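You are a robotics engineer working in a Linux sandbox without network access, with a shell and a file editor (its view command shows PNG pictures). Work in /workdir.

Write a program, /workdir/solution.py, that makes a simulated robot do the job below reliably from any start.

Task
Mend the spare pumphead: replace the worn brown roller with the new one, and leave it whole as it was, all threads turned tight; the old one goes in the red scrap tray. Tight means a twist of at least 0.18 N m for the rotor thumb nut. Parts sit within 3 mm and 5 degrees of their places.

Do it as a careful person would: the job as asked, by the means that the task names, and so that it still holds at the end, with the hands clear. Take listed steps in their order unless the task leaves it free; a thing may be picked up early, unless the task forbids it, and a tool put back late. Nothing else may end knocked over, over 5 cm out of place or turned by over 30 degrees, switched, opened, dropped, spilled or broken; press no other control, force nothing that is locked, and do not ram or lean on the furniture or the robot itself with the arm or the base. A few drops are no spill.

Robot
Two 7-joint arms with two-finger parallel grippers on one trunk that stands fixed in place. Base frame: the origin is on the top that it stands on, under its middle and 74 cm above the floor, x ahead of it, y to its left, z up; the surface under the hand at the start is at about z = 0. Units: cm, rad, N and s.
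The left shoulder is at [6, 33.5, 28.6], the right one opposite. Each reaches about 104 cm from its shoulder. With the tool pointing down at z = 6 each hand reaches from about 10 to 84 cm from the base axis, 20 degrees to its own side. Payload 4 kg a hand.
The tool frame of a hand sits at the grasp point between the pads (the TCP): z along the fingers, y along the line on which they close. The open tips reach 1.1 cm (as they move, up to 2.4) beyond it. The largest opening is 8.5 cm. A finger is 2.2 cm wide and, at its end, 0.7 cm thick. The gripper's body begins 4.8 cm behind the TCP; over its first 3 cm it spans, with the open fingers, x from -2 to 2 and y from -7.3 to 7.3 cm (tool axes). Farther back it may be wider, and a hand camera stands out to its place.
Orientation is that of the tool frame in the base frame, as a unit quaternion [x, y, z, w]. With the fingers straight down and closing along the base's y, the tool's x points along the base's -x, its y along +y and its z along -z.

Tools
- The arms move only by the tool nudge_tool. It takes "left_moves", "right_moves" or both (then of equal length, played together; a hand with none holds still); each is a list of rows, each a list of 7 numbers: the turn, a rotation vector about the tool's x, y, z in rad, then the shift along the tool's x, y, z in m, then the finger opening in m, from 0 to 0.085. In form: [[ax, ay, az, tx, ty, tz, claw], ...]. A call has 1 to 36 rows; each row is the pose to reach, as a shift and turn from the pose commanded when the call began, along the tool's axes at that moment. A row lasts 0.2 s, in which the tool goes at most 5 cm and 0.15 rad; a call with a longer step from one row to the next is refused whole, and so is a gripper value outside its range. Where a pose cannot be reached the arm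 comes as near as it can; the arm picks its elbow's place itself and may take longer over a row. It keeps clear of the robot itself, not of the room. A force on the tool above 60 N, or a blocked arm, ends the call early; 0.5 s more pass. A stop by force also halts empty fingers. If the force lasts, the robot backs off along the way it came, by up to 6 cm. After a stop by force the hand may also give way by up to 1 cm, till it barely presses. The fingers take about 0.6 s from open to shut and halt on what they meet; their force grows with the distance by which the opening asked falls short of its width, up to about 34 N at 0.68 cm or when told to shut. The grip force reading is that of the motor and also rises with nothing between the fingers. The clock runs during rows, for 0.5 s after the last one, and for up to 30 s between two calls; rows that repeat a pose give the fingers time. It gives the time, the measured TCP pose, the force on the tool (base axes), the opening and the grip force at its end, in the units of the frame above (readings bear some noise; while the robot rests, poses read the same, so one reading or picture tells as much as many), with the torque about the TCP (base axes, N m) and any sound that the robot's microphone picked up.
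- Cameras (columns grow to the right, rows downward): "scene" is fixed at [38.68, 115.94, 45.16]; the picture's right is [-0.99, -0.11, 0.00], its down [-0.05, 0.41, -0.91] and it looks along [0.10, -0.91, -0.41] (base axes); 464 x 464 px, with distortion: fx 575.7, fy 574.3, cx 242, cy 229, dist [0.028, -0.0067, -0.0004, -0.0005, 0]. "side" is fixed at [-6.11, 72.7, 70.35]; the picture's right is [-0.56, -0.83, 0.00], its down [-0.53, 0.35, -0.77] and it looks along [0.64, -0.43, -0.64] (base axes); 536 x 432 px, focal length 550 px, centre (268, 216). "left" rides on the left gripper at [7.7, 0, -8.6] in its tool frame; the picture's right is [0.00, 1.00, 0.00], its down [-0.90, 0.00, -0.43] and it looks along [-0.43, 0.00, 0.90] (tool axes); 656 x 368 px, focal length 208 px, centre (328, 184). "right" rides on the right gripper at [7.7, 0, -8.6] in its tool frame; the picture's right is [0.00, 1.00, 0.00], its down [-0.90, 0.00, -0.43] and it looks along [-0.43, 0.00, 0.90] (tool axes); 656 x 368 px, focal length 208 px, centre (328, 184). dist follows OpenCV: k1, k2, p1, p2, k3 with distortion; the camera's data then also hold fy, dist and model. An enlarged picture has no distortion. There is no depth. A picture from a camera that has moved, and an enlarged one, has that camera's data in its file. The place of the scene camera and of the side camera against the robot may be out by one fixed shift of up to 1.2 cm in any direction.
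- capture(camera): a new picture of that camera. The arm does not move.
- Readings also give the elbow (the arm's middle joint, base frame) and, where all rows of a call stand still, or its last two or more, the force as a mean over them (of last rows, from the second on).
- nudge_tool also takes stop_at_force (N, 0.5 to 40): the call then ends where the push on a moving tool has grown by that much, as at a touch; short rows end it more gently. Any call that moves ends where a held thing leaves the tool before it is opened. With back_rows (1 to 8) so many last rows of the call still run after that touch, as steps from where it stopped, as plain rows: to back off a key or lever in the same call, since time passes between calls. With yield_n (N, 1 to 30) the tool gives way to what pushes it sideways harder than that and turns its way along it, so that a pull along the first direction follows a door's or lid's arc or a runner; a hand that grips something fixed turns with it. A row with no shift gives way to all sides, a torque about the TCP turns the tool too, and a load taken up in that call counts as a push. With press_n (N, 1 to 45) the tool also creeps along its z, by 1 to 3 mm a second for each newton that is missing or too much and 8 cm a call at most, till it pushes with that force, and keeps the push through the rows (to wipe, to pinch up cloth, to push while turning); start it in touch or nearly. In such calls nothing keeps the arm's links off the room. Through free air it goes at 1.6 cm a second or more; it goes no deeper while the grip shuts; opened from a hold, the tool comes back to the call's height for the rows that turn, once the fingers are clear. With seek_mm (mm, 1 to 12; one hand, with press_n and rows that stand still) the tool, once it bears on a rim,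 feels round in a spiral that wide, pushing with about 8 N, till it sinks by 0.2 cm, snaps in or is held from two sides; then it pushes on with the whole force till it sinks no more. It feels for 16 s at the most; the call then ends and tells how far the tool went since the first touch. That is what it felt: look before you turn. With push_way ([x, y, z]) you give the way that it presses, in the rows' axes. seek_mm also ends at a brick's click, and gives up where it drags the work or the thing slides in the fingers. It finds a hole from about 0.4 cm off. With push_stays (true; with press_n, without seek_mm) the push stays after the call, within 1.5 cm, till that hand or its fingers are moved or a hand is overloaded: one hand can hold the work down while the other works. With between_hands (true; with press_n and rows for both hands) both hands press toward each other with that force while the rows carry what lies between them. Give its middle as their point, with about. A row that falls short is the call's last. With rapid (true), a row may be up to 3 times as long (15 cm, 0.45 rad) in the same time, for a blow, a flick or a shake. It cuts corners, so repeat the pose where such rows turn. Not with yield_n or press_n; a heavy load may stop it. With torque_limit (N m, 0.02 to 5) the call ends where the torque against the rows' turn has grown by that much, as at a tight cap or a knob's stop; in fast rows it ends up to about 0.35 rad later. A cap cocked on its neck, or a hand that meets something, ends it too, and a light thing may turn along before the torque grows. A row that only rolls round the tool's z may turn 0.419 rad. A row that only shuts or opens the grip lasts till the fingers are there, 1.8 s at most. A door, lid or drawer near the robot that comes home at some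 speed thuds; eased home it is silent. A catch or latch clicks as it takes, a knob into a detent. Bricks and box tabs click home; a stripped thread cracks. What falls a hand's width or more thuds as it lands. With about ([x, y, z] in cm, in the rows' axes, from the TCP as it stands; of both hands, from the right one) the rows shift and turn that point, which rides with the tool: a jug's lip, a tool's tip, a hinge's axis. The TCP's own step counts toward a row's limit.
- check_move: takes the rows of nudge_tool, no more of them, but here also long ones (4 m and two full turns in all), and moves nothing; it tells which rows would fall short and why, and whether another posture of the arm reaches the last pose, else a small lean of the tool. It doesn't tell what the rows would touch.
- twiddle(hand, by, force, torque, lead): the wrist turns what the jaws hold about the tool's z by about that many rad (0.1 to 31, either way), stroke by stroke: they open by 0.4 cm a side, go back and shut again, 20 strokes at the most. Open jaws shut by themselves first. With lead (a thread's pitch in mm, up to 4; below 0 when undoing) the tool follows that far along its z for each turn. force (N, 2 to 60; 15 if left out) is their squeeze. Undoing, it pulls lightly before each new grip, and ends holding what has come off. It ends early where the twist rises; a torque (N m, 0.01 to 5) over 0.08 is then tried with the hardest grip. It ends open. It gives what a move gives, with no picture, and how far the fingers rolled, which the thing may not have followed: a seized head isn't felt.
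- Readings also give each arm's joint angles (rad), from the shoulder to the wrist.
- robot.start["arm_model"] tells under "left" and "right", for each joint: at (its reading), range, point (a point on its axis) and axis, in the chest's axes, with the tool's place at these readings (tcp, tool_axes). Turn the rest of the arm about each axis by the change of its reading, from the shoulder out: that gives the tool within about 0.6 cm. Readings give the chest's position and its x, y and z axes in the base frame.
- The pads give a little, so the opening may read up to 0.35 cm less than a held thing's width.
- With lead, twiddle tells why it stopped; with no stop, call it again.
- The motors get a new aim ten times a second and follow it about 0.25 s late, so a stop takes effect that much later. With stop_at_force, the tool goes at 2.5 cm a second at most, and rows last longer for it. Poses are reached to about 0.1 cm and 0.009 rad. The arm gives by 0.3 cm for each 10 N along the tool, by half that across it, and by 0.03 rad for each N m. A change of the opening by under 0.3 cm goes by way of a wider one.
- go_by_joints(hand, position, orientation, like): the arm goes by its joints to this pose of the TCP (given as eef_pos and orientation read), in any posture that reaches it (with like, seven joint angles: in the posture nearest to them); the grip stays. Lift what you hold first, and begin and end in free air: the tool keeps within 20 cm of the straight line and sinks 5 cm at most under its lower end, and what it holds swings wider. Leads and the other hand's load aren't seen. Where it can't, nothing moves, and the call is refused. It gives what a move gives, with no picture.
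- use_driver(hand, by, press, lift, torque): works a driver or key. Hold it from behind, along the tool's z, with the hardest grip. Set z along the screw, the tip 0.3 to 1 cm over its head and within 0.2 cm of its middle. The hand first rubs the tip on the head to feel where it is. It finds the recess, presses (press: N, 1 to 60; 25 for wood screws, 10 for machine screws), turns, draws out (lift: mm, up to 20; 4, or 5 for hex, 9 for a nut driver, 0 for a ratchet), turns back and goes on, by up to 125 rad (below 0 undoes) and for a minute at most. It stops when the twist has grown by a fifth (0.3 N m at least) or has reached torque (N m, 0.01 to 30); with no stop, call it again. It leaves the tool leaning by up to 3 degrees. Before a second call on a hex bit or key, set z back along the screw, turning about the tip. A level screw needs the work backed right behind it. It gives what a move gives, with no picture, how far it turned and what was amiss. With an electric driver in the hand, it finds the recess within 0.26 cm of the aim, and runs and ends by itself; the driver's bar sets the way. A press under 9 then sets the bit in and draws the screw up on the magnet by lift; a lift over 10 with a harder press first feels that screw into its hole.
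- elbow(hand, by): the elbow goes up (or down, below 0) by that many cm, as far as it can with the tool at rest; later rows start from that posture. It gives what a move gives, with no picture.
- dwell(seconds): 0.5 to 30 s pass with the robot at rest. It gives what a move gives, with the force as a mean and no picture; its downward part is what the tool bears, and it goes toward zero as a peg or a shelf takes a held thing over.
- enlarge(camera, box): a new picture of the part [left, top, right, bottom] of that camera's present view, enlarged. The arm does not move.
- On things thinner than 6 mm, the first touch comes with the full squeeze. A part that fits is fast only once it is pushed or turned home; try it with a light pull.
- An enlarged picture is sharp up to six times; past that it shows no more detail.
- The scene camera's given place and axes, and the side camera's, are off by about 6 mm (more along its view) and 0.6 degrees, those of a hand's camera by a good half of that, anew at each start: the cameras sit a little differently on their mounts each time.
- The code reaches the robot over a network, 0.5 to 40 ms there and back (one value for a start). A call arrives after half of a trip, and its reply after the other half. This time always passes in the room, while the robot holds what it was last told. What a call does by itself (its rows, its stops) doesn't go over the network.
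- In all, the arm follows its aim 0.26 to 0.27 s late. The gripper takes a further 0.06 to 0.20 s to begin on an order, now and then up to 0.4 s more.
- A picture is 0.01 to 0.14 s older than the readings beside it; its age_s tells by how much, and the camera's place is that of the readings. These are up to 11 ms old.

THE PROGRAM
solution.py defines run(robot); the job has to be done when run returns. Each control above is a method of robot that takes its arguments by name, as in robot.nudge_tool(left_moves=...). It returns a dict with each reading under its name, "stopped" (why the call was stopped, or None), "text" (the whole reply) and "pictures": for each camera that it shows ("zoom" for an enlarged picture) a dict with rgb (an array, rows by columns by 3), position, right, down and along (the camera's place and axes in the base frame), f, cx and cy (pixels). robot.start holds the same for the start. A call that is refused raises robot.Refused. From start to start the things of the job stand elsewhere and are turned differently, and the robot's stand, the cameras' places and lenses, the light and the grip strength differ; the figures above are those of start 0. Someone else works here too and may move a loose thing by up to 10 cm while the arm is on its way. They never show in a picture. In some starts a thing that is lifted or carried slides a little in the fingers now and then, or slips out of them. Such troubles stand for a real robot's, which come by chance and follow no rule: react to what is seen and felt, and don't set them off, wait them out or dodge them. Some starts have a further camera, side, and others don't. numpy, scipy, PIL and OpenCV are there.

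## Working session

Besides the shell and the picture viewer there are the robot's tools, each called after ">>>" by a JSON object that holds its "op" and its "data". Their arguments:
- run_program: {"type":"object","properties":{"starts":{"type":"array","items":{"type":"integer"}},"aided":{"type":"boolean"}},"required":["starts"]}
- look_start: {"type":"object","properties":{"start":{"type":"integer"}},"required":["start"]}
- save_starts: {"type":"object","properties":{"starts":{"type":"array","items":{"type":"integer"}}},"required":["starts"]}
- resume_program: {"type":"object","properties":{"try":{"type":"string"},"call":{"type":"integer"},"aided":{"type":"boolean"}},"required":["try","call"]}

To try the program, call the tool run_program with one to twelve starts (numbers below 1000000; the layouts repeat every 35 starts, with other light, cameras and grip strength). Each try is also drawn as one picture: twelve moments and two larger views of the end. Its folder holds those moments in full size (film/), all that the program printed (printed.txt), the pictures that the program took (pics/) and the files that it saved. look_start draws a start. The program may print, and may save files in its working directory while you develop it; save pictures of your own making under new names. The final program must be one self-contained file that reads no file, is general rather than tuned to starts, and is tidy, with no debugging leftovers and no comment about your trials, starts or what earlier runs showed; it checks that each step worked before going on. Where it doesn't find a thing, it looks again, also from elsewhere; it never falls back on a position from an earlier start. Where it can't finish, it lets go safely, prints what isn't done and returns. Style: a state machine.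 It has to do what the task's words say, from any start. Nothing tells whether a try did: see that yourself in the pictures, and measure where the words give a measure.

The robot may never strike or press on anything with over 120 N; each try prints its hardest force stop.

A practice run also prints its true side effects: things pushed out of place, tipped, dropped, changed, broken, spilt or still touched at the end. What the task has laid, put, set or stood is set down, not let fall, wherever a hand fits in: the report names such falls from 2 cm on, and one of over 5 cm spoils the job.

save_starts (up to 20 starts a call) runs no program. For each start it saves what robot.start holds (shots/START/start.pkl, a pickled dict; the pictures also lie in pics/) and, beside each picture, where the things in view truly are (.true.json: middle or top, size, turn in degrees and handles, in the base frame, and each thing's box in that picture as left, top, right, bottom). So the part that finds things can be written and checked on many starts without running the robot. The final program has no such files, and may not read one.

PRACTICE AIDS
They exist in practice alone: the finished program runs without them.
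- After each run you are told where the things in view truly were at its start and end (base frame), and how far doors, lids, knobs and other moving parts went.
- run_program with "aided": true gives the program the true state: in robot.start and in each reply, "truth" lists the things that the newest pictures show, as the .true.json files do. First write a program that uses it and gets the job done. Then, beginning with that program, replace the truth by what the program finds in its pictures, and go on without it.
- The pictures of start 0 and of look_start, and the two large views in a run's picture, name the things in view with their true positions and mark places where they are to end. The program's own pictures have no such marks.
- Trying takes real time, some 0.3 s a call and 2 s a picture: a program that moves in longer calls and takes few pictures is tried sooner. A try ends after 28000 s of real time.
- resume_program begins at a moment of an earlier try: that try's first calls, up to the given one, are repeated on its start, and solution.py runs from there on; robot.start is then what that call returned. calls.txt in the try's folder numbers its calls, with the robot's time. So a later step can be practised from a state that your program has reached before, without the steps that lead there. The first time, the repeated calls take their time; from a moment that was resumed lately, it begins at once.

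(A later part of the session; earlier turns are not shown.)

```bash
cd /workdir && ls && cmp solution.py old/final_a.py && echo same && wc -l solution.py && python -m pyflakes solution.py; grep -n "open(\|pickle\|truth\|imwrite\|np.save\|np.load" solution.py
```

```text
__pycache__
base_dev.py
dev.py
lib_dev.py
mk.sh
mont.py
old
pics
runs
sheet.py
shots
solution.py
src
start0
t1.py
t10.py
t11.py
t12.py
t13.py
t14.py
t15.py
t16.py
t17.py
t18.py
t19.py
t2.py
t20.py
t21.py
t22.py
t23.py
t24.py
t25.py
t26.py
t27.py
t28.py
t29.py
t3.py
t30.py
t31.py
t32.py
t33.py
t34.py
t35.py
t36.py
t37.py
t38.py
t4.py
t5.py
t6.py
t7.py
t8.py
t9.py
topdown.py
view
same
1669 solution.py
python3.13: No module named pyflakes
```

>>> {"op": "run_program", "data": {"starts": [164,165,166,167,168,169,170,171,172,173,174]}}

```text
start 164: the program ran to its end; ended at 688 s after 257 calls; force stops 0; side effects: none; picture: runs/034_start164/film.png
truly, at the start (base frame, cm): spare pumphead middle [33.2, -9.2, 4.2], turned 135.0 degrees; new roller middle [24.5, 13.6, 1.2], turned 24.0 degrees; white roller middle [31.2, -8.7, 4.7], turned 135.0 degrees; white roller middle [33.8, -11.2, 4.7], turned 135.0 degrees; rotor disc middle [33.2, -9.2, 6.3], turned 135.0 degrees; brass collar middle [33.2, -9.2, 7.2], turned 135.0 degrees; rotor thumb nut middle [33.2, -9.2, 8.6], turned 135.0 degrees; clear rotor cover middle [33.2, -9.2, 7.6], turned 135.0 degrees; worn brown roller middle [34.7, -7.7, 4.7], turned 135.0 degrees; red scrap tray top [30.9, -35.5, 0.4], turned 106.0 degrees; red scrap tray middle [30.9, -35.5, 1.4], turned 106.0 degrees; green spares tray middle [35.2, 13.6, 0.6], turned 84.0 degrees
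truly, at the end (base frame, cm): spare pumphead middle [33.2, -9.3, 4.2], turned 135.0 degrees; new roller middle [34.7, -7.8, 4.7], turned 41.0 degrees; white roller middle [31.1, -8.7, 4.7], turned 135.0 degrees; white roller middle [33.7, -11.3, 4.7], turned 135.0 degrees; rotor disc middle [33.2, -9.3, 6.3], turned 135.0 degrees; brass collar middle [33.1, -9.3, 7.2], turned 136.0 degrees; rotor thumb nut middle [33.2, -9.3, 8.6], turned -121.0 degrees; clear rotor cover middle [33.2, -9.3, 7.6], turned 135.0 degrees; worn brown roller middle [30.6, -35.4, 1.6], turned 90.0 degrees; red scrap tray top [30.9, -35.5, 0.4], turned 106.0 degrees
cover: set aside
thumb nut: set aside
collar: set aside
disc: set aside
worn roller: put in the scrap tray
new roller: mounted
disc: mounted
collar: mounted
thumb nut: mounted
cover: mounted
The pumphead is mended.

start 165: the program ran to its end; ended at 684 s after 265 calls; force stops 0; side effects: none; picture: runs/034_start165/film.png
truly, at the start (base frame, cm): spare pumphead middle [27.8, 4.2, 4.2], turned 96.0 degrees; new roller middle [35.8, 15.9, 1.2], turned -23.0 degrees; white roller middle [26.6, 5.9, 4.7], turned 96.0 degrees; white roller middle [26.9, 2.3, 4.7], turned 96.0 degrees; rotor disc middle [27.8, 4.2, 6.3], turned 96.0 degrees; brass collar middle [27.8, 4.2, 7.2], turned 96.0 degrees; rotor thumb nut middle [27.8, 4.2, 8.6], turned 96.0 degrees; clear rotor cover middle [27.8, 4.2, 7.6], turned 96.0 degrees; worn brown roller middle [29.9, 4.4, 4.7], turned 96.0 degrees; red scrap tray top [21.4, -18.1, 0.4], turned 6.0 degrees; green spares tray middle [22.7, 20.4, 0.6], turned 66.0 degrees; red scrap tray middle [21.4, -18.1, 1.4], turned 6.0 degrees
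truly, at the end (base frame, cm): spare pumphead middle [27.8, 4.2, 4.2], turned 96.0 degrees; new roller middle [29.8, 4.5, 4.7], turned -33.0 degrees; white roller middle [26.5, 5.9, 4.7], turned 96.0 degrees; white roller middle [26.9, 2.4, 4.7], turned 96.0 degrees; rotor disc middle [27.7, 4.3, 6.3], turned 96.0 degrees; brass collar middle [27.8, 4.2, 7.2], turned 95.0 degrees; rotor thumb nut middle [27.8, 4.2, 8.6], turned 130.0 degrees; clear rotor cover middle [27.8, 4.2, 7.6], turned 96.0 degrees; worn brown roller middle [21.1, -17.9, 1.6], turned 66.0 degrees; red scrap tray top [21.4, -18.1, 0.4], turned 6.0 degrees
cover: set aside
thumb nut: set aside
collar: set aside
disc: set aside
worn roller: put in the scrap tray
new roller: mounted
disc: mounted
collar: mounted
thumb nut: mounted
cover: mounted
The pumphead is mended.

start 166: the program ran to its end; ended at 750 s after 280 calls; force stops 0; side effects: none; picture: runs/034_start166/film.png
truly, at the start (base frame, cm): spare pumphead middle [54.9, -28.4, 4.2], turned 80.0 degrees; new roller middle [36.1, -16.4, 1.6], turned -105.0 degrees; white roller middle [54.2, -26.4, 4.7], turned 80.0 degrees; white roller middle [53.6, -30.0, 4.7], turned 80.0 degrees; rotor disc middle [54.9, -28.4, 6.3], turned 80.0 degrees; brass collar middle [54.9, -28.4, 7.2], turned 80.0 degrees; rotor thumb nut middle [54.9, -28.4, 8.6], turned 80.0 degrees; clear rotor cover middle [54.9, -28.4, 7.6], turned 80.0 degrees; worn brown roller middle [57.0, -28.7, 4.7], turned 80.0 degrees; red scrap tray top [61.2, -51.0, 0.4], turned 103.0 degrees; green spares tray middle [32.1, -17.6, 0.6], turned 155.0 degrees; red scrap tray middle [61.2, -51.0, 1.4], turned 103.0 degrees
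truly, at the end (base frame, cm): spare pumphead middle [54.9, -28.4, 4.2], turned 80.0 degrees; new roller middle [56.9, -28.8, 4.7], turned -111.0 degrees; white roller middle [54.2, -26.4, 4.7], turned 80.0 degrees; white roller middle [53.5, -30.0, 4.7], turned 80.0 degrees; rotor disc middle [54.9, -28.4, 6.3], turned 80.0 degrees; brass collar middle [54.9, -28.4, 7.2], turned 81.0 degrees; rotor thumb nut middle [54.9, -28.4, 8.6], turned 37.0 degrees; clear rotor cover middle [54.9, -28.4, 7.6], turned 80.0 degrees; worn brown roller middle [60.9, -50.9, 1.6], turned 50.0 degrees; red scrap tray top [61.2, -51.0, 0.4], turned 103.0 degrees
cover: set aside
thumb nut: set aside
collar: set aside
lift: the disc is not in the fingers
disc: set aside
worn roller: put in the scrap tray
new roller: mounted
disc: mounted
collar: mounted
thumb nut: mounted
cover: mounted
The pumphead is mended.

start 167: the program ran to its end; ended at 686 s after 256 calls; force stops 0; side effects: none; picture: runs/034_start167/film.png
truly, at the start (base frame, cm): spare pumphead middle [41.6, -12.0, 4.2], turned 140.0 degrees; new roller middle [30.3, 7.6, 1.2], turned 137.0 degrees; white roller middle [39.6, -11.6, 4.7], turned 140.0 degrees; white roller middle [42.4, -13.9, 4.7], turned 140.0 degrees; rotor disc middle [41.6, -12.0, 6.3], turned 140.0 degrees; brass collar middle [41.6, -12.0, 7.2], turned 140.0 degrees; rotor thumb nut middle [41.6, -12.0, 8.6], turned 140.0 degrees; clear rotor cover middle [41.6, -12.0, 7.6], turned 140.0 degrees; worn brown roller middle [43.0, -10.4, 4.7], turned 140.0 degrees; red scrap tray top [50.0, -35.8, 0.4], turned 110.0 degrees; red scrap tray middle [50.0, -35.8, 1.4], turned 110.0 degrees
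truly, at the end (base frame, cm): spare pumphead middle [41.6, -12.0, 4.2], turned 140.0 degrees; new roller middle [42.9, -10.4, 4.7], turned 95.0 degrees; white roller middle [39.5, -11.6, 4.7], turned 140.0 degrees; white roller middle [42.3, -13.9, 4.7], turned 140.0 degrees; rotor disc middle [41.6, -11.9, 6.3], turned 140.0 degrees; brass collar middle [41.6, -11.9, 7.2], turned 140.0 degrees; rotor thumb nut middle [41.6, -12.0, 8.6], turned -128.0 degrees; clear rotor cover middle [41.6, -12.0, 7.6], turned 140.0 degrees; worn brown roller middle [49.7, -35.8, 1.6], turned 110.0 degrees; red scrap tray top [49.9, -35.8, 0.4], turned 110.0 degrees
cover: set aside
thumb nut: set aside
collar: set aside
disc: set aside
worn roller: put in the scrap tray
new roller: mounted
disc: mounted
collar: mounted
thumb nut: mounted
cover: mounted
The pumphead is mended.

start 168: the program ran to its end; ended at 696 s after 263 calls; force stops 0; side effects: none; picture: runs/034_start168/film.png
truly, at the start (base frame, cm): spare pumphead middle [38.9, -27.0, 4.2], turned 119.0 degrees; new roller middle [54.0, -31.6, 1.2], turned -91.0 degrees; white roller middle [37.1, -26.0, 4.7], turned 119.0 degrees; white roller middle [38.9, -29.1, 4.7], turned 119.0 degrees; rotor disc middle [38.9, -27.0, 6.3], turned 119.0 degrees; brass collar middle [38.9, -27.0, 7.2], turned 119.0 degrees; rotor thumb nut middle [38.9, -27.0, 8.6], turned 119.0 degrees; clear rotor cover middle [38.9, -27.0, 7.6], turned 119.0 degrees; worn brown roller middle [40.8, -26.0, 4.7], turned 119.0 degrees; red scrap tray top [59.0, -43.0, 0.4], turned 136.0 degrees; red scrap tray middle [59.0, -43.0, 1.4], turned 136.0 degrees; green spares tray middle [32.2, -8.8, 0.6], turned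 143.0 degrees
truly, at the end (base frame, cm): spare pumphead middle [38.8, -27.1, 4.2], turned 119.0 degrees; new roller middle [40.7, -26.1, 4.7], turned -138.0 degrees; white roller middle [37.0, -26.1, 4.7], turned 119.0 degrees; rotor disc middle [38.8, -27.1, 6.3], turned 119.0 degrees; brass collar middle [38.8, -27.1, 7.2], turned 119.0 degrees; rotor thumb nut middle [38.8, -27.1, 8.6], turned -152.0 degrees; clear rotor cover middle [38.8, -27.1, 7.6], turned 119.0 degrees; worn brown roller middle [58.8, -43.0, 1.6], turned 104.0 degrees; red scrap tray top [59.0, -43.0, 0.4], turned 136.0 degrees
cover: set aside
thumb nut: set aside
collar: set aside
disc: set aside
worn roller: put in the scrap tray
new roller: mounted
disc: mounted
collar: mounted
thumb nut: mounted
cover: mounted
The pumphead is mended.

start 169: the program ran to its end; ended at 673 s after 245 calls; force stops 0; side effects: none; picture: runs/034_start169/film.png
truly, at the start (base frame, cm): spare pumphead middle [20.5, -4.3, 4.2], turned 20.0 degrees; new roller middle [41.9, 4.4, 1.2], turned -3.0 degrees; white roller middle [21.9, -2.7, 4.7], turned 20.0 degrees; rotor disc middle [20.5, -4.3, 6.3], turned 20.0 degrees; brass collar middle [20.5, -4.3, 7.2], turned 20.0 degrees; rotor thumb nut middle [20.5, -4.3, 8.6], turned 20.0 degrees; clear rotor cover middle [20.5, -4.3, 7.6], turned 20.0 degrees; worn brown roller middle [21.2, -6.3, 4.7], turned 20.0 degrees; red scrap tray top [28.1, -25.9, 0.4], turned 79.0 degrees; red scrap tray middle [28.1, -25.9, 1.4], turned 79.0 degrees; green spares tray middle [30.6, 11.7, 0.6], turned 76.0 degrees
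truly, at the end (base frame, cm): spare pumphead middle [20.5, -4.4, 4.2], turned 20.0 degrees; new roller middle [21.2, -6.3, 4.7], turned -28.0 degrees; white roller middle [21.8, -2.8, 4.7], turned 20.0 degrees; white roller middle [18.5, -4.0, 4.7], turned 20.0 degrees; rotor disc middle [20.5, -4.4, 6.3], turned 20.0 degrees; brass collar middle [20.5, -4.4, 7.2], turned 21.0 degrees; rotor thumb nut middle [20.5, -4.4, 8.6], turned 6.0 degrees; clear rotor cover middle [20.5, -4.4, 7.6], turned 20.0 degrees; worn brown roller middle [28.1, -25.8, 1.6], turned 21.0 degrees; red scrap tray top [28.1, -25.9, 0.4], turned 79.0 degrees
cover: set aside
thumb nut: set aside
collar: set aside
disc: set aside
worn roller: put in the scrap tray
new roller: mounted
disc: mounted
collar: mounted
thumb nut: mounted
cover: mounted
The pumphead is mended.

start 170: the program ran to its end; ended at 705 s after 264 calls; force stops 0; side effects: none; picture: runs/034_start170/film.png
truly, at the start (base frame, cm): spare pumphead middle [38.2, -9.5, 4.2], turned 78.0 degrees; new roller middle [11.8, -3.4, 1.2], turned 48.0 degrees; white roller middle [37.6, -7.5, 4.7], turned 78.0 degrees; white roller middle [36.8, -11.1, 4.7], turned 78.0 degrees; rotor disc middle [38.2, -9.5, 6.3], turned 78.0 degrees; brass collar middle [38.2, -9.5, 7.2], turned 78.0 degrees; rotor thumb nut middle [38.2, -9.5, 8.6], turned 78.0 degrees; clear rotor cover middle [38.2, -9.5, 7.6], turned 78.0 degrees; worn brown roller middle [40.2, -10.0, 4.7], turned 78.0 degrees; red scrap tray top [46.4, -32.1, 0.4], turned 133.0 degrees; red scrap tray middle [46.4, -32.1, 1.4], turned 133.0 degrees
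truly, at the end (base frame, cm): spare pumphead middle [38.2, -9.6, 4.2], turned 78.0 degrees; new roller middle [40.2, -10.0, 4.7], turned 20.0 degrees; white roller middle [37.5, -7.6, 4.7], turned 78.0 degrees; white roller middle [36.7, -11.1, 4.7], turned 78.0 degrees; rotor disc middle [38.2, -9.5, 6.3], turned 77.0 degrees; brass collar middle [38.2, -9.6, 7.2], turned 78.0 degrees; rotor thumb nut middle [38.2, -9.6, 8.6], turned -120.0 degrees; clear rotor cover middle [38.2, -9.6, 7.6], turned 78.0 degrees; worn brown roller middle [46.1, -32.3, 1.6], turned 47.0 degrees; red scrap tray top [46.4, -32.1, 0.4], turned 133.0 degrees
cover: set aside
thumb nut: set aside
collar: set aside
disc: set aside
worn roller: put in the scrap tray
new roller: mounted
disc: mounted
collar: mounted
thumb nut: mounted
cover: mounted
The pumphead is mended.

start 171: the program ran to its end; ended at 684 s after 267 calls; force stops 0; side effects: none; picture: runs/034_start171/film.png
truly, at the start (base frame, cm): spare pumphead middle [44.0, -20.8, 4.2], turned 144.0 degrees; new roller middle [32.1, -25.4, 1.2], turned -12.0 degrees; white roller middle [41.9, -20.6, 4.7], turned 144.0 degrees; white roller middle [44.8, -22.7, 4.7], turned 144.0 degrees; rotor disc middle [44.0, -20.8, 6.3], turned 144.0 degrees; brass collar middle [44.0, -20.8, 7.2], turned 144.0 degrees; rotor thumb nut middle [44.0, -20.8, 8.6], turned 144.0 degrees; clear rotor cover middle [44.0, -20.8, 7.6], turned 144.0 degrees; worn brown roller middle [45.2, -19.1, 4.7], turned 144.0 degrees; red scrap tray top [51.4, -37.6, 0.4], turned 164.0 degrees; red scrap tray middle [51.4, -37.6, 1.4], turned 164.0 degrees; green spares tray middle [25.2, -2.4, 0.6], turned 136.0 degrees
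truly, at the end (base frame, cm): spare pumphead middle [44.0, -20.8, 4.2], turned 144.0 degrees; new roller middle [45.2, -19.1, 4.7], turned -3.0 degrees; white roller middle [41.9, -20.5, 4.7], turned 144.0 degrees; rotor disc middle [44.0, -20.8, 6.3], turned 144.0 degrees; brass collar middle [44.0, -20.8, 7.2], turned 146.0 degrees; rotor thumb nut middle [44.0, -20.8, 8.6], turned -143.0 degrees; clear rotor cover middle [44.0, -20.8, 7.6], turned 144.0 degrees; worn brown roller middle [51.0, -37.7, 1.6], turned 114.0 degrees; red scrap tray top [51.4, -37.6, 0.4], turned 164.0 degrees
cover: set aside
thumb nut: set aside
collar: set aside
disc: set aside
worn roller: put in the scrap tray
new roller: mounted
disc: mounted
collar: mounted
thumb nut: mounted
cover: mounted
The pumphead is mended.

start 172: the program ran to its end; ended at 683 s after 253 calls; force stops 0; side effects: none; picture: runs/034_start172/film.png
truly, at the start (base frame, cm): spare pumphead middle [39.0, -31.9, 4.2], turned 143.0 degrees; new roller middle [37.1, -15.8, 1.2], turned 171.0 degrees; white roller middle [36.9, -31.7, 4.7], turned 143.0 degrees; white roller middle [39.8, -33.9, 4.7], turned 143.0 degrees; rotor disc middle [39.0, -31.9, 6.3], turned 143.0 degrees; brass collar middle [39.0, -31.9, 7.2], turned 143.0 degrees; rotor thumb nut middle [39.0, -31.9, 8.6], turned 143.0 degrees; clear rotor cover middle [39.0, -31.9, 7.6], turned 143.0 degrees; worn brown roller middle [40.2, -30.3, 4.7], turned 143.0 degrees; red scrap tray top [56.6, -43.2, 0.4], turned 166.0 degrees; green spares tray middle [29.7, -9.7, 0.6], turned 135.0 degrees; red scrap tray middle [56.6, -43.2, 1.4], turned 166.0 degrees
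truly, at the end (base frame, cm): spare pumphead middle [39.0, -31.9, 4.2], turned 143.0 degrees; new roller middle [40.2, -30.3, 4.7], turned 150.0 degrees; white roller middle [36.9, -31.6, 4.7], turned 143.0 degrees; white roller middle [39.8, -33.8, 4.7], turned 143.0 degrees; rotor disc middle [38.9, -31.9, 6.3], turned 143.0 degrees; brass collar middle [39.0, -31.9, 7.2], turned 143.0 degrees; rotor thumb nut middle [39.0, -31.9, 8.6], turned -141.0 degrees; clear rotor cover middle [39.0, -31.9, 7.6], turned 143.0 degrees; worn brown roller middle [56.3, -43.1, 1.6], turned 128.0 degrees; red scrap tray top [56.6, -43.2, 0.4], turned 166.0 degrees
cover: set aside
thumb nut: set aside
collar: set aside
disc: set aside
worn roller: put in the scrap tray
new roller: mounted
disc: mounted
collar: mounted
thumb nut: mounted
cover: mounted
The pumphead is mended.

start 173: the program ran to its end; ended at 712 s after 273 calls; force stops 0; side effects: none; picture: runs/034_start173/film.png
truly, at the start (base frame, cm): spare pumphead middle [39.3, -10.4, 4.2], turned 97.0 degrees; new roller middle [17.8, -4.5, 1.2], turned 44.0 degrees; white roller middle [38.1, -8.7, 4.7], turned 97.0 degrees; white roller middle [38.5, -12.3, 4.7], turned 97.0 degrees; rotor disc middle [39.3, -10.4, 6.3], turned 97.0 degrees; brass collar middle [39.3, -10.4, 7.2], turned 97.0 degrees; rotor thumb nut middle [39.3, -10.4, 8.6], turned 97.0 degrees; clear rotor cover middle [39.3, -10.4, 7.6], turned 97.0 degrees; worn brown roller middle [41.4, -10.1, 4.7], turned 97.0 degrees; red scrap tray top [47.1, -28.6, 0.4], turned 154.0 degrees; red scrap tray middle [47.1, -28.6, 1.4], turned 154.0 degrees; green spares tray middle [16.6, 6.6, 0.6], turned 153.0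 degrees
truly, at the end (base frame, cm): spare pumphead middle [39.3, -10.4, 4.2], turned 97.0 degrees; new roller middle [41.4, -10.2, 4.7], turned 5.0 degrees; white roller middle [38.1, -8.7, 4.7], turned 97.0 degrees; white roller middle [38.5, -12.3, 4.7], turned 97.0 degrees; rotor disc middle [39.3, -10.4, 6.3], turned 97.0 degrees; brass collar middle [39.3, -10.4, 7.2], turned 97.0 degrees; rotor thumb nut middle [39.3, -10.4, 8.6], turned -140.0 degrees; clear rotor cover middle [39.3, -10.4, 7.6], turned 97.0 degrees; worn brown roller middle [46.8, -28.6, 1.6], turned 66.0 degrees; red scrap tray top [47.1, -28.6, 0.4], turned 154.0 degrees
cover: set aside
thumb nut: set aside
collar: set aside
disc: set aside
worn roller: put in the scrap tray
new roller: mounted
disc: mounted
collar: mounted
thumb nut: mounted
cover: mounted
The pumphead is mended.

start 174: the program ran to its end; ended at 747 s after 286 calls; force stops 0; side effects: none; picture: runs/034_start174/film.png
truly, at the start (base frame, cm): spare pumphead middle [35.1, -8.4, 4.2], turned 85.0 degrees; new roller middle [13.1, -4.1, 1.2], turned 166.0 degrees; white roller middle [34.2, -6.5, 4.7], turned 85.0 degrees; white roller middle [33.9, -10.1, 4.7], turned 85.0 degrees; rotor disc middle [35.1, -8.4, 6.3], turned 85.0 degrees; brass collar middle [35.1, -8.4, 7.2], turned 85.0 degrees; rotor thumb nut middle [35.1, -8.4, 8.6], turned 85.0 degrees; clear rotor cover middle [35.1, -8.4, 7.6], turned 85.0 degrees; worn brown roller middle [37.2, -8.6, 4.7], turned 85.0 degrees; red scrap tray top [49.7, -29.2, 0.4], turned 144.0 degrees; red scrap tray middle [49.7, -29.2, 1.4], turned 144.0 degrees
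truly, at the end (base frame, cm): spare pumphead middle [35.2, -8.4, 4.2], turned 85.0 degrees; new roller middle [37.3, -8.5, 4.7], turned 116.0 degrees; white roller middle [34.3, -6.5, 4.7], turned 85.0 degrees; rotor disc middle [35.2, -8.4, 6.3], turned 85.0 degrees; brass collar middle [35.2, -8.4, 7.2], turned 86.0 degrees; rotor thumb nut middle [35.2, -8.4, 8.6], turned -7.0 degrees; clear rotor cover middle [35.2, -8.4, 7.6], turned 85.0 degrees; worn brown roller middle [49.4, -29.2, 1.6], turned 55.0 degrees; red scrap tray top [49.7, -29.2, 0.4], turned 144.0 degrees
cover: set aside
thumb nut: set aside
collar: set aside
disc: set aside
worn roller: put in the scrap tray
new roller: mounted
disc: mounted
collar: mounted
thumb nut: mounted
cover: mounted
The pumphead is mended.
```

View /workdir/runs/034_start166/film.png

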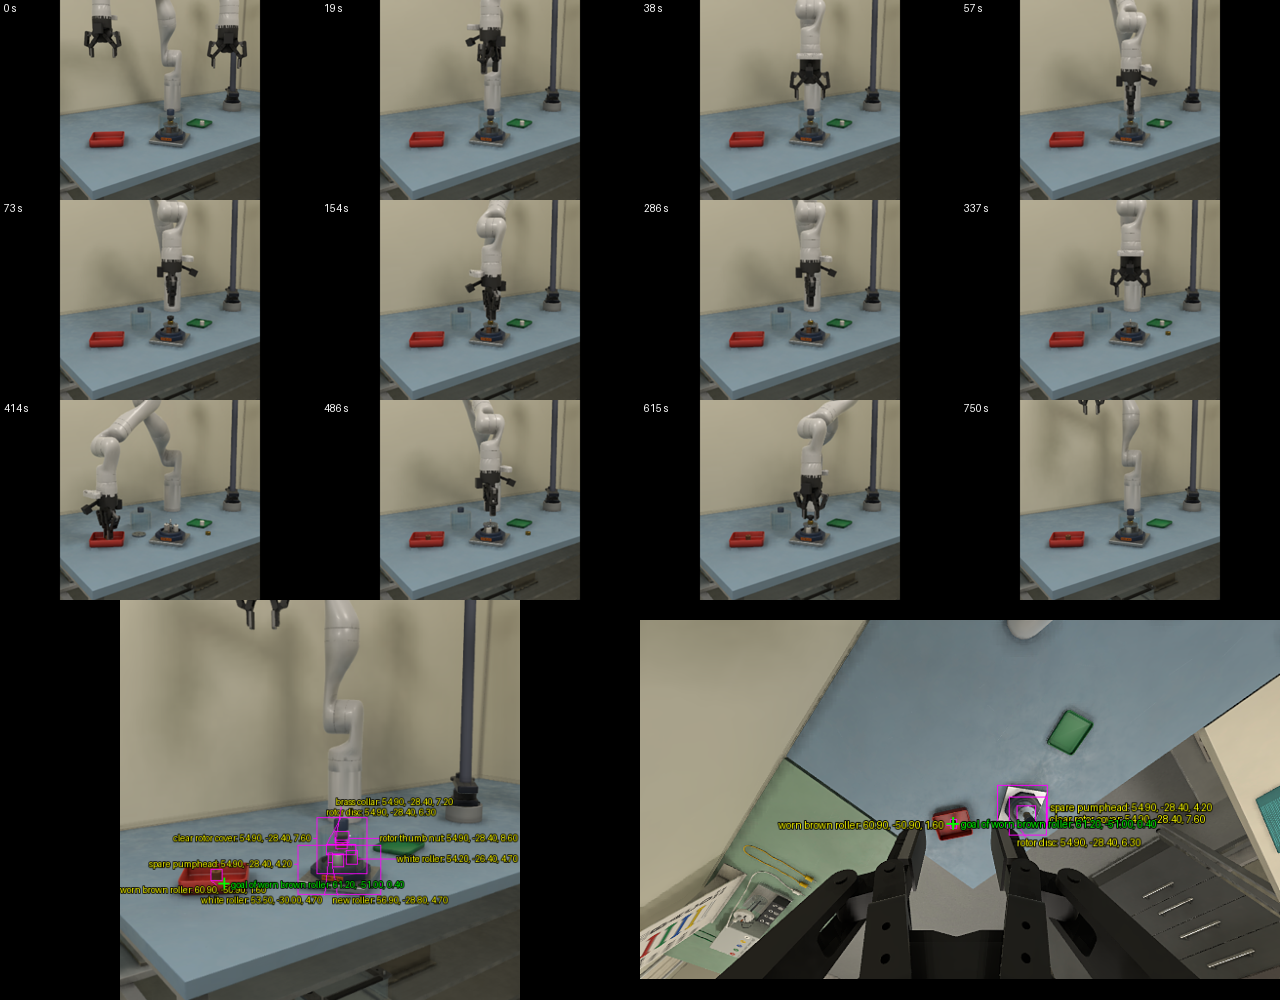

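View /workdir/runs/034_start174/film.png

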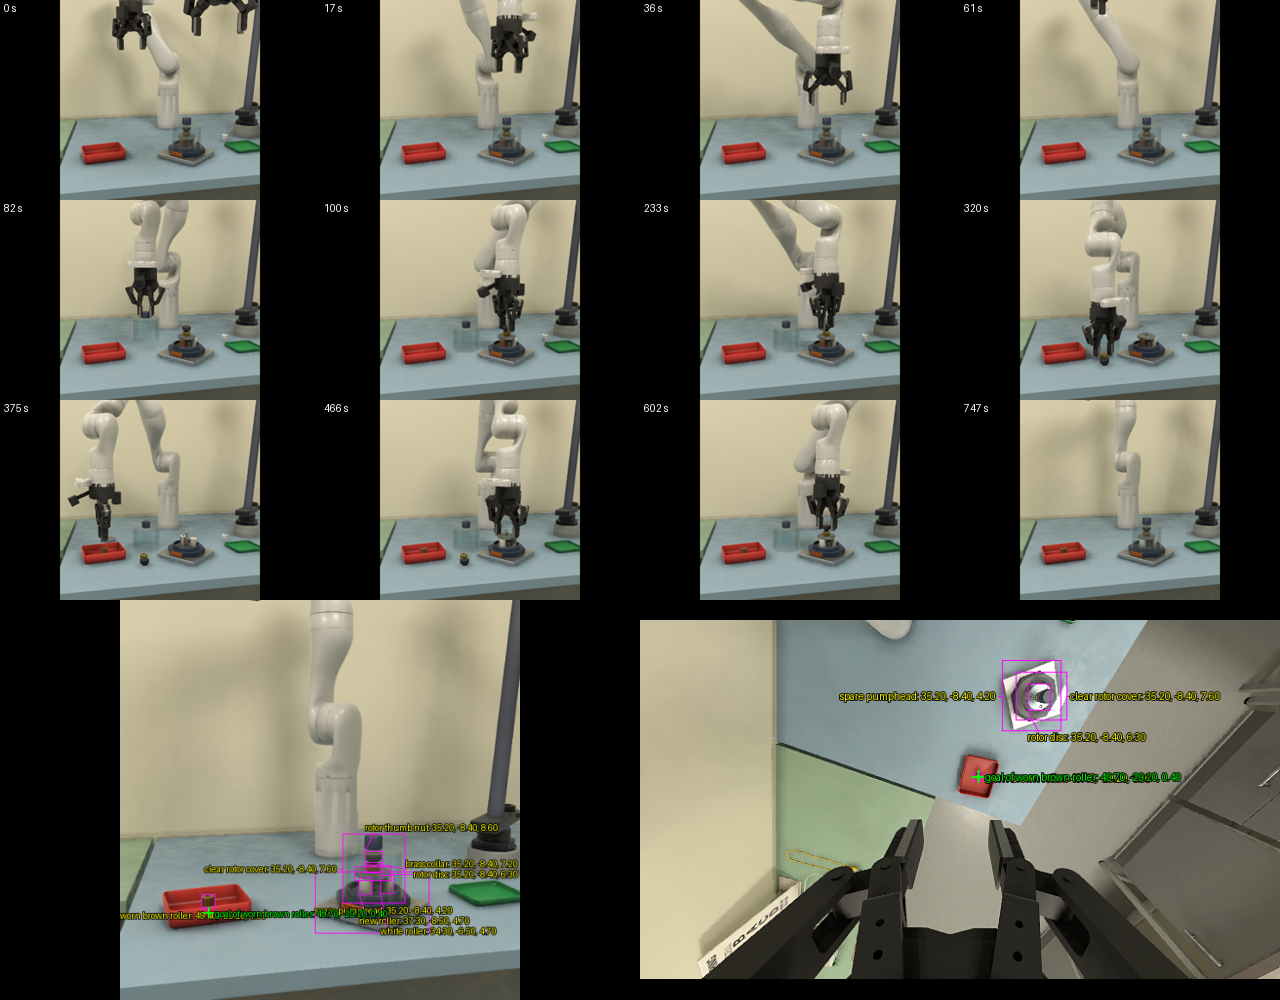

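```bash
cd /workdir && ls runs/034_start166; for d in runs/032_* runs/033_* runs/034_*; do echo "== $d: $(grep -v -E 'set aside|mounted|scrap tray|is mended' $d/printed.txt | tr '\n' ';')"; done; grep -n "is not in the fingers" solution.py; grep -n "^\s*#" solution.py | head -40
```

```text
calls.txt
film
film.png
pics
printed.txt
solution.py
== runs/032_start140: set_aside: the left hand did not get to its place (stopped in row 8 (left hand): the held thing left the tool; the commanded pose is now the measured one);
== runs/032_start141: set_aside: the left hand did not get to its place (stopped in row 10 (left hand): the held thing left the tool; the commanded pose is now the measured one);set_aside: the new roller is not in the fingers;
== runs/032_start142: 
== runs/032_start143: 
== runs/032_start144: 
== runs/032_start145: 
== runs/032_start146: 
== runs/032_start147: 
== runs/032_start148: 
== runs/032_start149: 
== runs/032_start150: 
== runs/032_start151: lift: the disc is not in the fingers;bring: the left hand did not get to its place (stopped in row 10 (left hand): the held thing left the tool; the commanded pose is now the measured one);lift: the collar is not in the fingers;
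== runs/033_start152: 
== runs/033_start153: 
== runs/033_start154: 
== runs/033_start155: 
== runs/033_start156: 
== runs/033_start157: bring: the right hand did not get to its place (stopped in row 14 (right hand): the held thing left the tool; the commanded pose is now the measured one);
== runs/033_start158: 
== runs/033_start159: 
== runs/033_start160: 
== runs/033_start161: 
== runs/033_start162: 
== runs/033_start163: 
== runs/034_start164: 
== runs/034_start165: 
== runs/034_start166: lift: the disc is not in the fingers;
== runs/034_start167: 
== runs/034_start168: 
== runs/034_start169: 
== runs/034_start170: 
== runs/034_start171: 
== runs/034_start172: 
== runs/034_start173: 
== runs/034_start174: 
1240:            raise Trouble(f"the {self.part.name} is not in the fingers")
26:# ---------------------------------------------------------------- geometry
31:# An upright prism that takes up room: round unless it has few sides, and hollow if it has a bore.
123:# ---------------------------------------------------------------- pictures
125:# Colours are told against the table's, as logarithms, so that the light and the camera's cast drop out.
242:# ---------------------------------------------------------------- outlines and their fit
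243:# An outline is a function that gives, for an eye in the thing's own frame, rows of [point, tangent].
385:# ---------------------------------------------------------------- the things
471:# ---------------------------------------------------------------- the table
547:# ---------------------------------------------------------------- the hands
632:    # Ways are laid out as [radius, azimuth, z, twist, pitch] round the shoulder,
633:    # so that they keep their distance from it and the wrist stays within its range.
792:# ---------------------------------------------------------------- what is known of the bench
878:    # ---- looking for the pumphead and the trays
922:    # ---- looking for the parts
1010:# ---------------------------------------------------------------- the job
1067:    # ---- looking round
1127:    # ---- choosing stances
1220:    # ---- holding a part
1297:    # ---- states: getting ready
1385:    # ---- states: taking a part
1478:    # ---- states: putting a part
1604:    # ---- states: when things are not as they should be, and the end
```

```bash
cd /workdir && awk 'NR>=95 && NR<=150' runs/034_start166/calls.txt | cut -c1-220; echo; grep -n "TIGHT\|0\.34" solution.py; for d in runs/034_*; do cmp -s $d/solution.py solution.py || echo differs $d; done; sed -n 1225,1245p solution.py
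```

```text
95 307.7 s check_move
96 308.4 s nudge_tool
97 310.3 s nudge_tool
98 311.1 s nudge_tool
99 313.6 s nudge_tool
100 314.7 s nudge_tool
101 317.1 s nudge_tool
102 318.0 s nudge_tool
103 320.6 s nudge_tool
104 321.7 s nudge_tool
105 321.7 s enlarge
106 322.8 s enlarge
107 323.4 s check_move
108 324.1 s nudge_tool
109 324.1 s capture
110 324.5 s check_move
111 325.4 s nudge_tool
112 325.4 s capture
113 325.8 s check_move
114 330.8 s nudge_tool
115 331.9 s nudge_tool
116 331.9 s capture
117 333.5 s nudge_tool
118 333.5 s enlarge
119 337.3 s nudge_tool
120 337.3 s enlarge
121 341.0 s nudge_tool
122 341.1 s enlarge
123 341.1 s enlarge
124 372.3 s nudge_tool
125 372.4 s enlarge
126 372.4 s capture
127 372.6 s check_move
128 373.6 s nudge_tool
129 374.7 s nudge_tool
130 377.2 s nudge_tool
131 379.1 s nudge_tool
132 381.4 s nudge_tool
133 381.5 s check_move
134 385.4 s nudge_tool
135 386.9 s nudge_tool
136 389.1 s nudge_tool
137 390.2 s nudge_tool
138 392.6 s nudge_tool
139 392.6 s enlarge
140 395.5 s nudge_tool
141 395.5 s enlarge
142 396.8 s nudge_tool
143 396.8 s enlarge
144 396.9 s capture
145 397.1 s check_move
146 398.6 s nudge_tool
147 399.9 s nudge_tool
148 402.5 s nudge_tool
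149 403.6 s nudge_tool
150 406.4 s nudge_tool

1012:TIGHT = 0.34        # N m; well over the 0.18 that is asked for, as the twist is read with noise
1593:            stopped = self.turn_nut(1, TIGHT)
        axes = hand.axes.T @ axes_of(part.pose)
        if part.even and axes[2, 2] < 0:
            axes = axes * [1, -1, -1]
        self.hold, self.fumbles, self.doubted = pose_from(np.zeros(3), axes), 0, False
        if abs(axes[1, 2]) < 0.7:
            self.hold[3] = 0.0
        self.hold[:3] = (part.middle(part.pose) - hand.place) @ hand.axes * [1, 0, 1] - part.middle(self.hold)

    def holding(self):
        if self.hold is None or self.hand.gap > 0:
            return False
        return abs(self.hand.opening - self.part.width(axes_of(self.hold)[:, 2])) < 0.45

    def expect_hold(self):
        if not self.holding():
            raise Trouble(f"the {self.part.name} is not in the fingers")

    def held_pose(self):
        return pose_from(self.hand.place + self.hand.axes @ self.hold[:3], self.hand.axes @ axes_of(self.hold))

    def held_posts(self):
```

```bash
cd /workdir && for d in runs/034_*; do echo "== $d"; grep -n "twiddle" $d/calls.txt | tail -4 | cut -c1-260; done; sed -n 1540,1603p solution.py
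```

```text
== runs/034_start164
59:59 260.2 s twiddle
225:225 552.3 s twiddle
229:229 634.9 s twiddle
232:232 652.8 s twiddle
== runs/034_start165
60:60 264.5 s twiddle
232:232 551.5 s twiddle
236:236 633.2 s twiddle
238:238 649.6 s twiddle
== runs/034_start166
65:65 269.0 s twiddle
249:249 615.2 s twiddle
252:252 697.1 s twiddle
255:255 715.7 s twiddle
== runs/034_start167
62:62 265.9 s twiddle
224:224 551.9 s twiddle
227:227 633.4 s twiddle
229:229 649.7 s twiddle
== runs/034_start168
60:60 262.4 s twiddle
234:234 563.3 s twiddle
237:237 645.4 s twiddle
239:239 662.1 s twiddle
== runs/034_start169
59:59 258.9 s twiddle
216:216 542.9 s twiddle
219:219 624.0 s twiddle
221:221 640.7 s twiddle
== runs/034_start170
74:74 279.2 s twiddle
233:233 571.6 s twiddle
236:236 653.6 s twiddle
238:238 670.0 s twiddle
== runs/034_start171
62:62 266.3 s twiddle
233:233 546.4 s twiddle
238:238 629.1 s twiddle
240:240 645.8 s twiddle
== runs/034_start172
61:61 264.8 s twiddle
223:223 549.2 s twiddle
227:227 631.8 s twiddle
229:229 649.4 s twiddle
== runs/034_start173
73:73 279.0 s twiddle
237:237 574.4 s twiddle
242:242 657.1 s twiddle
245:245 674.4 s twiddle
== runs/034_start174
254:254 602.2 s twiddle
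257:257 677.6 s twiddle
260:260 701.9 s twiddle
262:262 717.5 s twiddle
        self.failed_yaws.append(yaw)
        touched = hand.feel(ready[2] - hand.place[2], 0.5, 4)
        self.expect_hold()
        if touched:
            raise Trouble(f"the {part.name} met something on its way down")
        hand.settle(ready)
        return self.start_thread if part is bench.nut else self.push_home

    def push_home(self):
        """Lowers the part onto its pin, shaft or rim, feeling for it where it does not go on at once."""
        bench, part, hand = self.bench, self.part, self.hand

        def is_home(slack):
            self.expect_hold()
            return "snap" in hand.sounds if part is bench.cover else self.held_pose()[2] < part.seat + slack

        hand.sounds = ""
        hand.feel(part.seat - part.entry - 0.9, 0.12, 3)
        for width_mm in (3, 5):
            if not is_home(0.22):
                hand.seek(width_mm, 15 if part is bench.cover else 8)
        if not is_home(0.3 + 0.1 * self.setbacks) or apart(self.held_pose(), bench.seat_of(part)) > 0.8:
            raise Trouble(f"the {part.name} does not go home")
        self.let_go()
        if not self.seen_seated():
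            return self.hunt
        bench.set_mounted(part)
        return self.step_done

    def start_thread(self):
        """Turns the nut on the shaft under a light push, and pulls to feel whether the thread has caught."""
        hand, nut = self.hand, self.bench.nut
        touched = hand.feel(-1.2, 0.12, 3)
        self.expect_hold()
        if not touched:
            raise Trouble("the nut missed the shaft")
        place, axes = hand.aim
        middle = self.held_pose()[:3]
        turns = [turn(-a * UP) for a in np.linspace(0, hand.twist + MAX_TWIST, 37)[1:]]
        hand.play([(middle + t @ (place - middle), t @ axes) for t in turns], press_n=4, torque_limit=0.15)
        caught = hand.feel(0.45, 0.05, 4)
        self.expect_hold()
        if not caught:
            raise Trouble("the nut's thread has not caught")
        self.hold = None
        hand.set_fingers(hand.opening + ROOM)
        self.bench.set_mounted(nut)
        return self.tighten

    def tighten(self):
        """Turns the nut on till it has withstood the full twist twice in a row."""
        withstood = 0
        for _ in range(8):
            stopped = self.turn_nut(1, TIGHT)
            withstood = withstood + 1 if "torque asked" in stopped else 0
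            if stopped and not withstood:
                raise Trouble(f"the nut does not turn on ({stopped})")
            if withstood == 2:
                self.hand.feel(APPROACH + 1.0, 0.5, 10)
                if not self.seen_seated():
                    raise Trouble("the nut is tight but not down on the collar")
                return self.step_done
        raise Trouble("the nut does not get tight")
```

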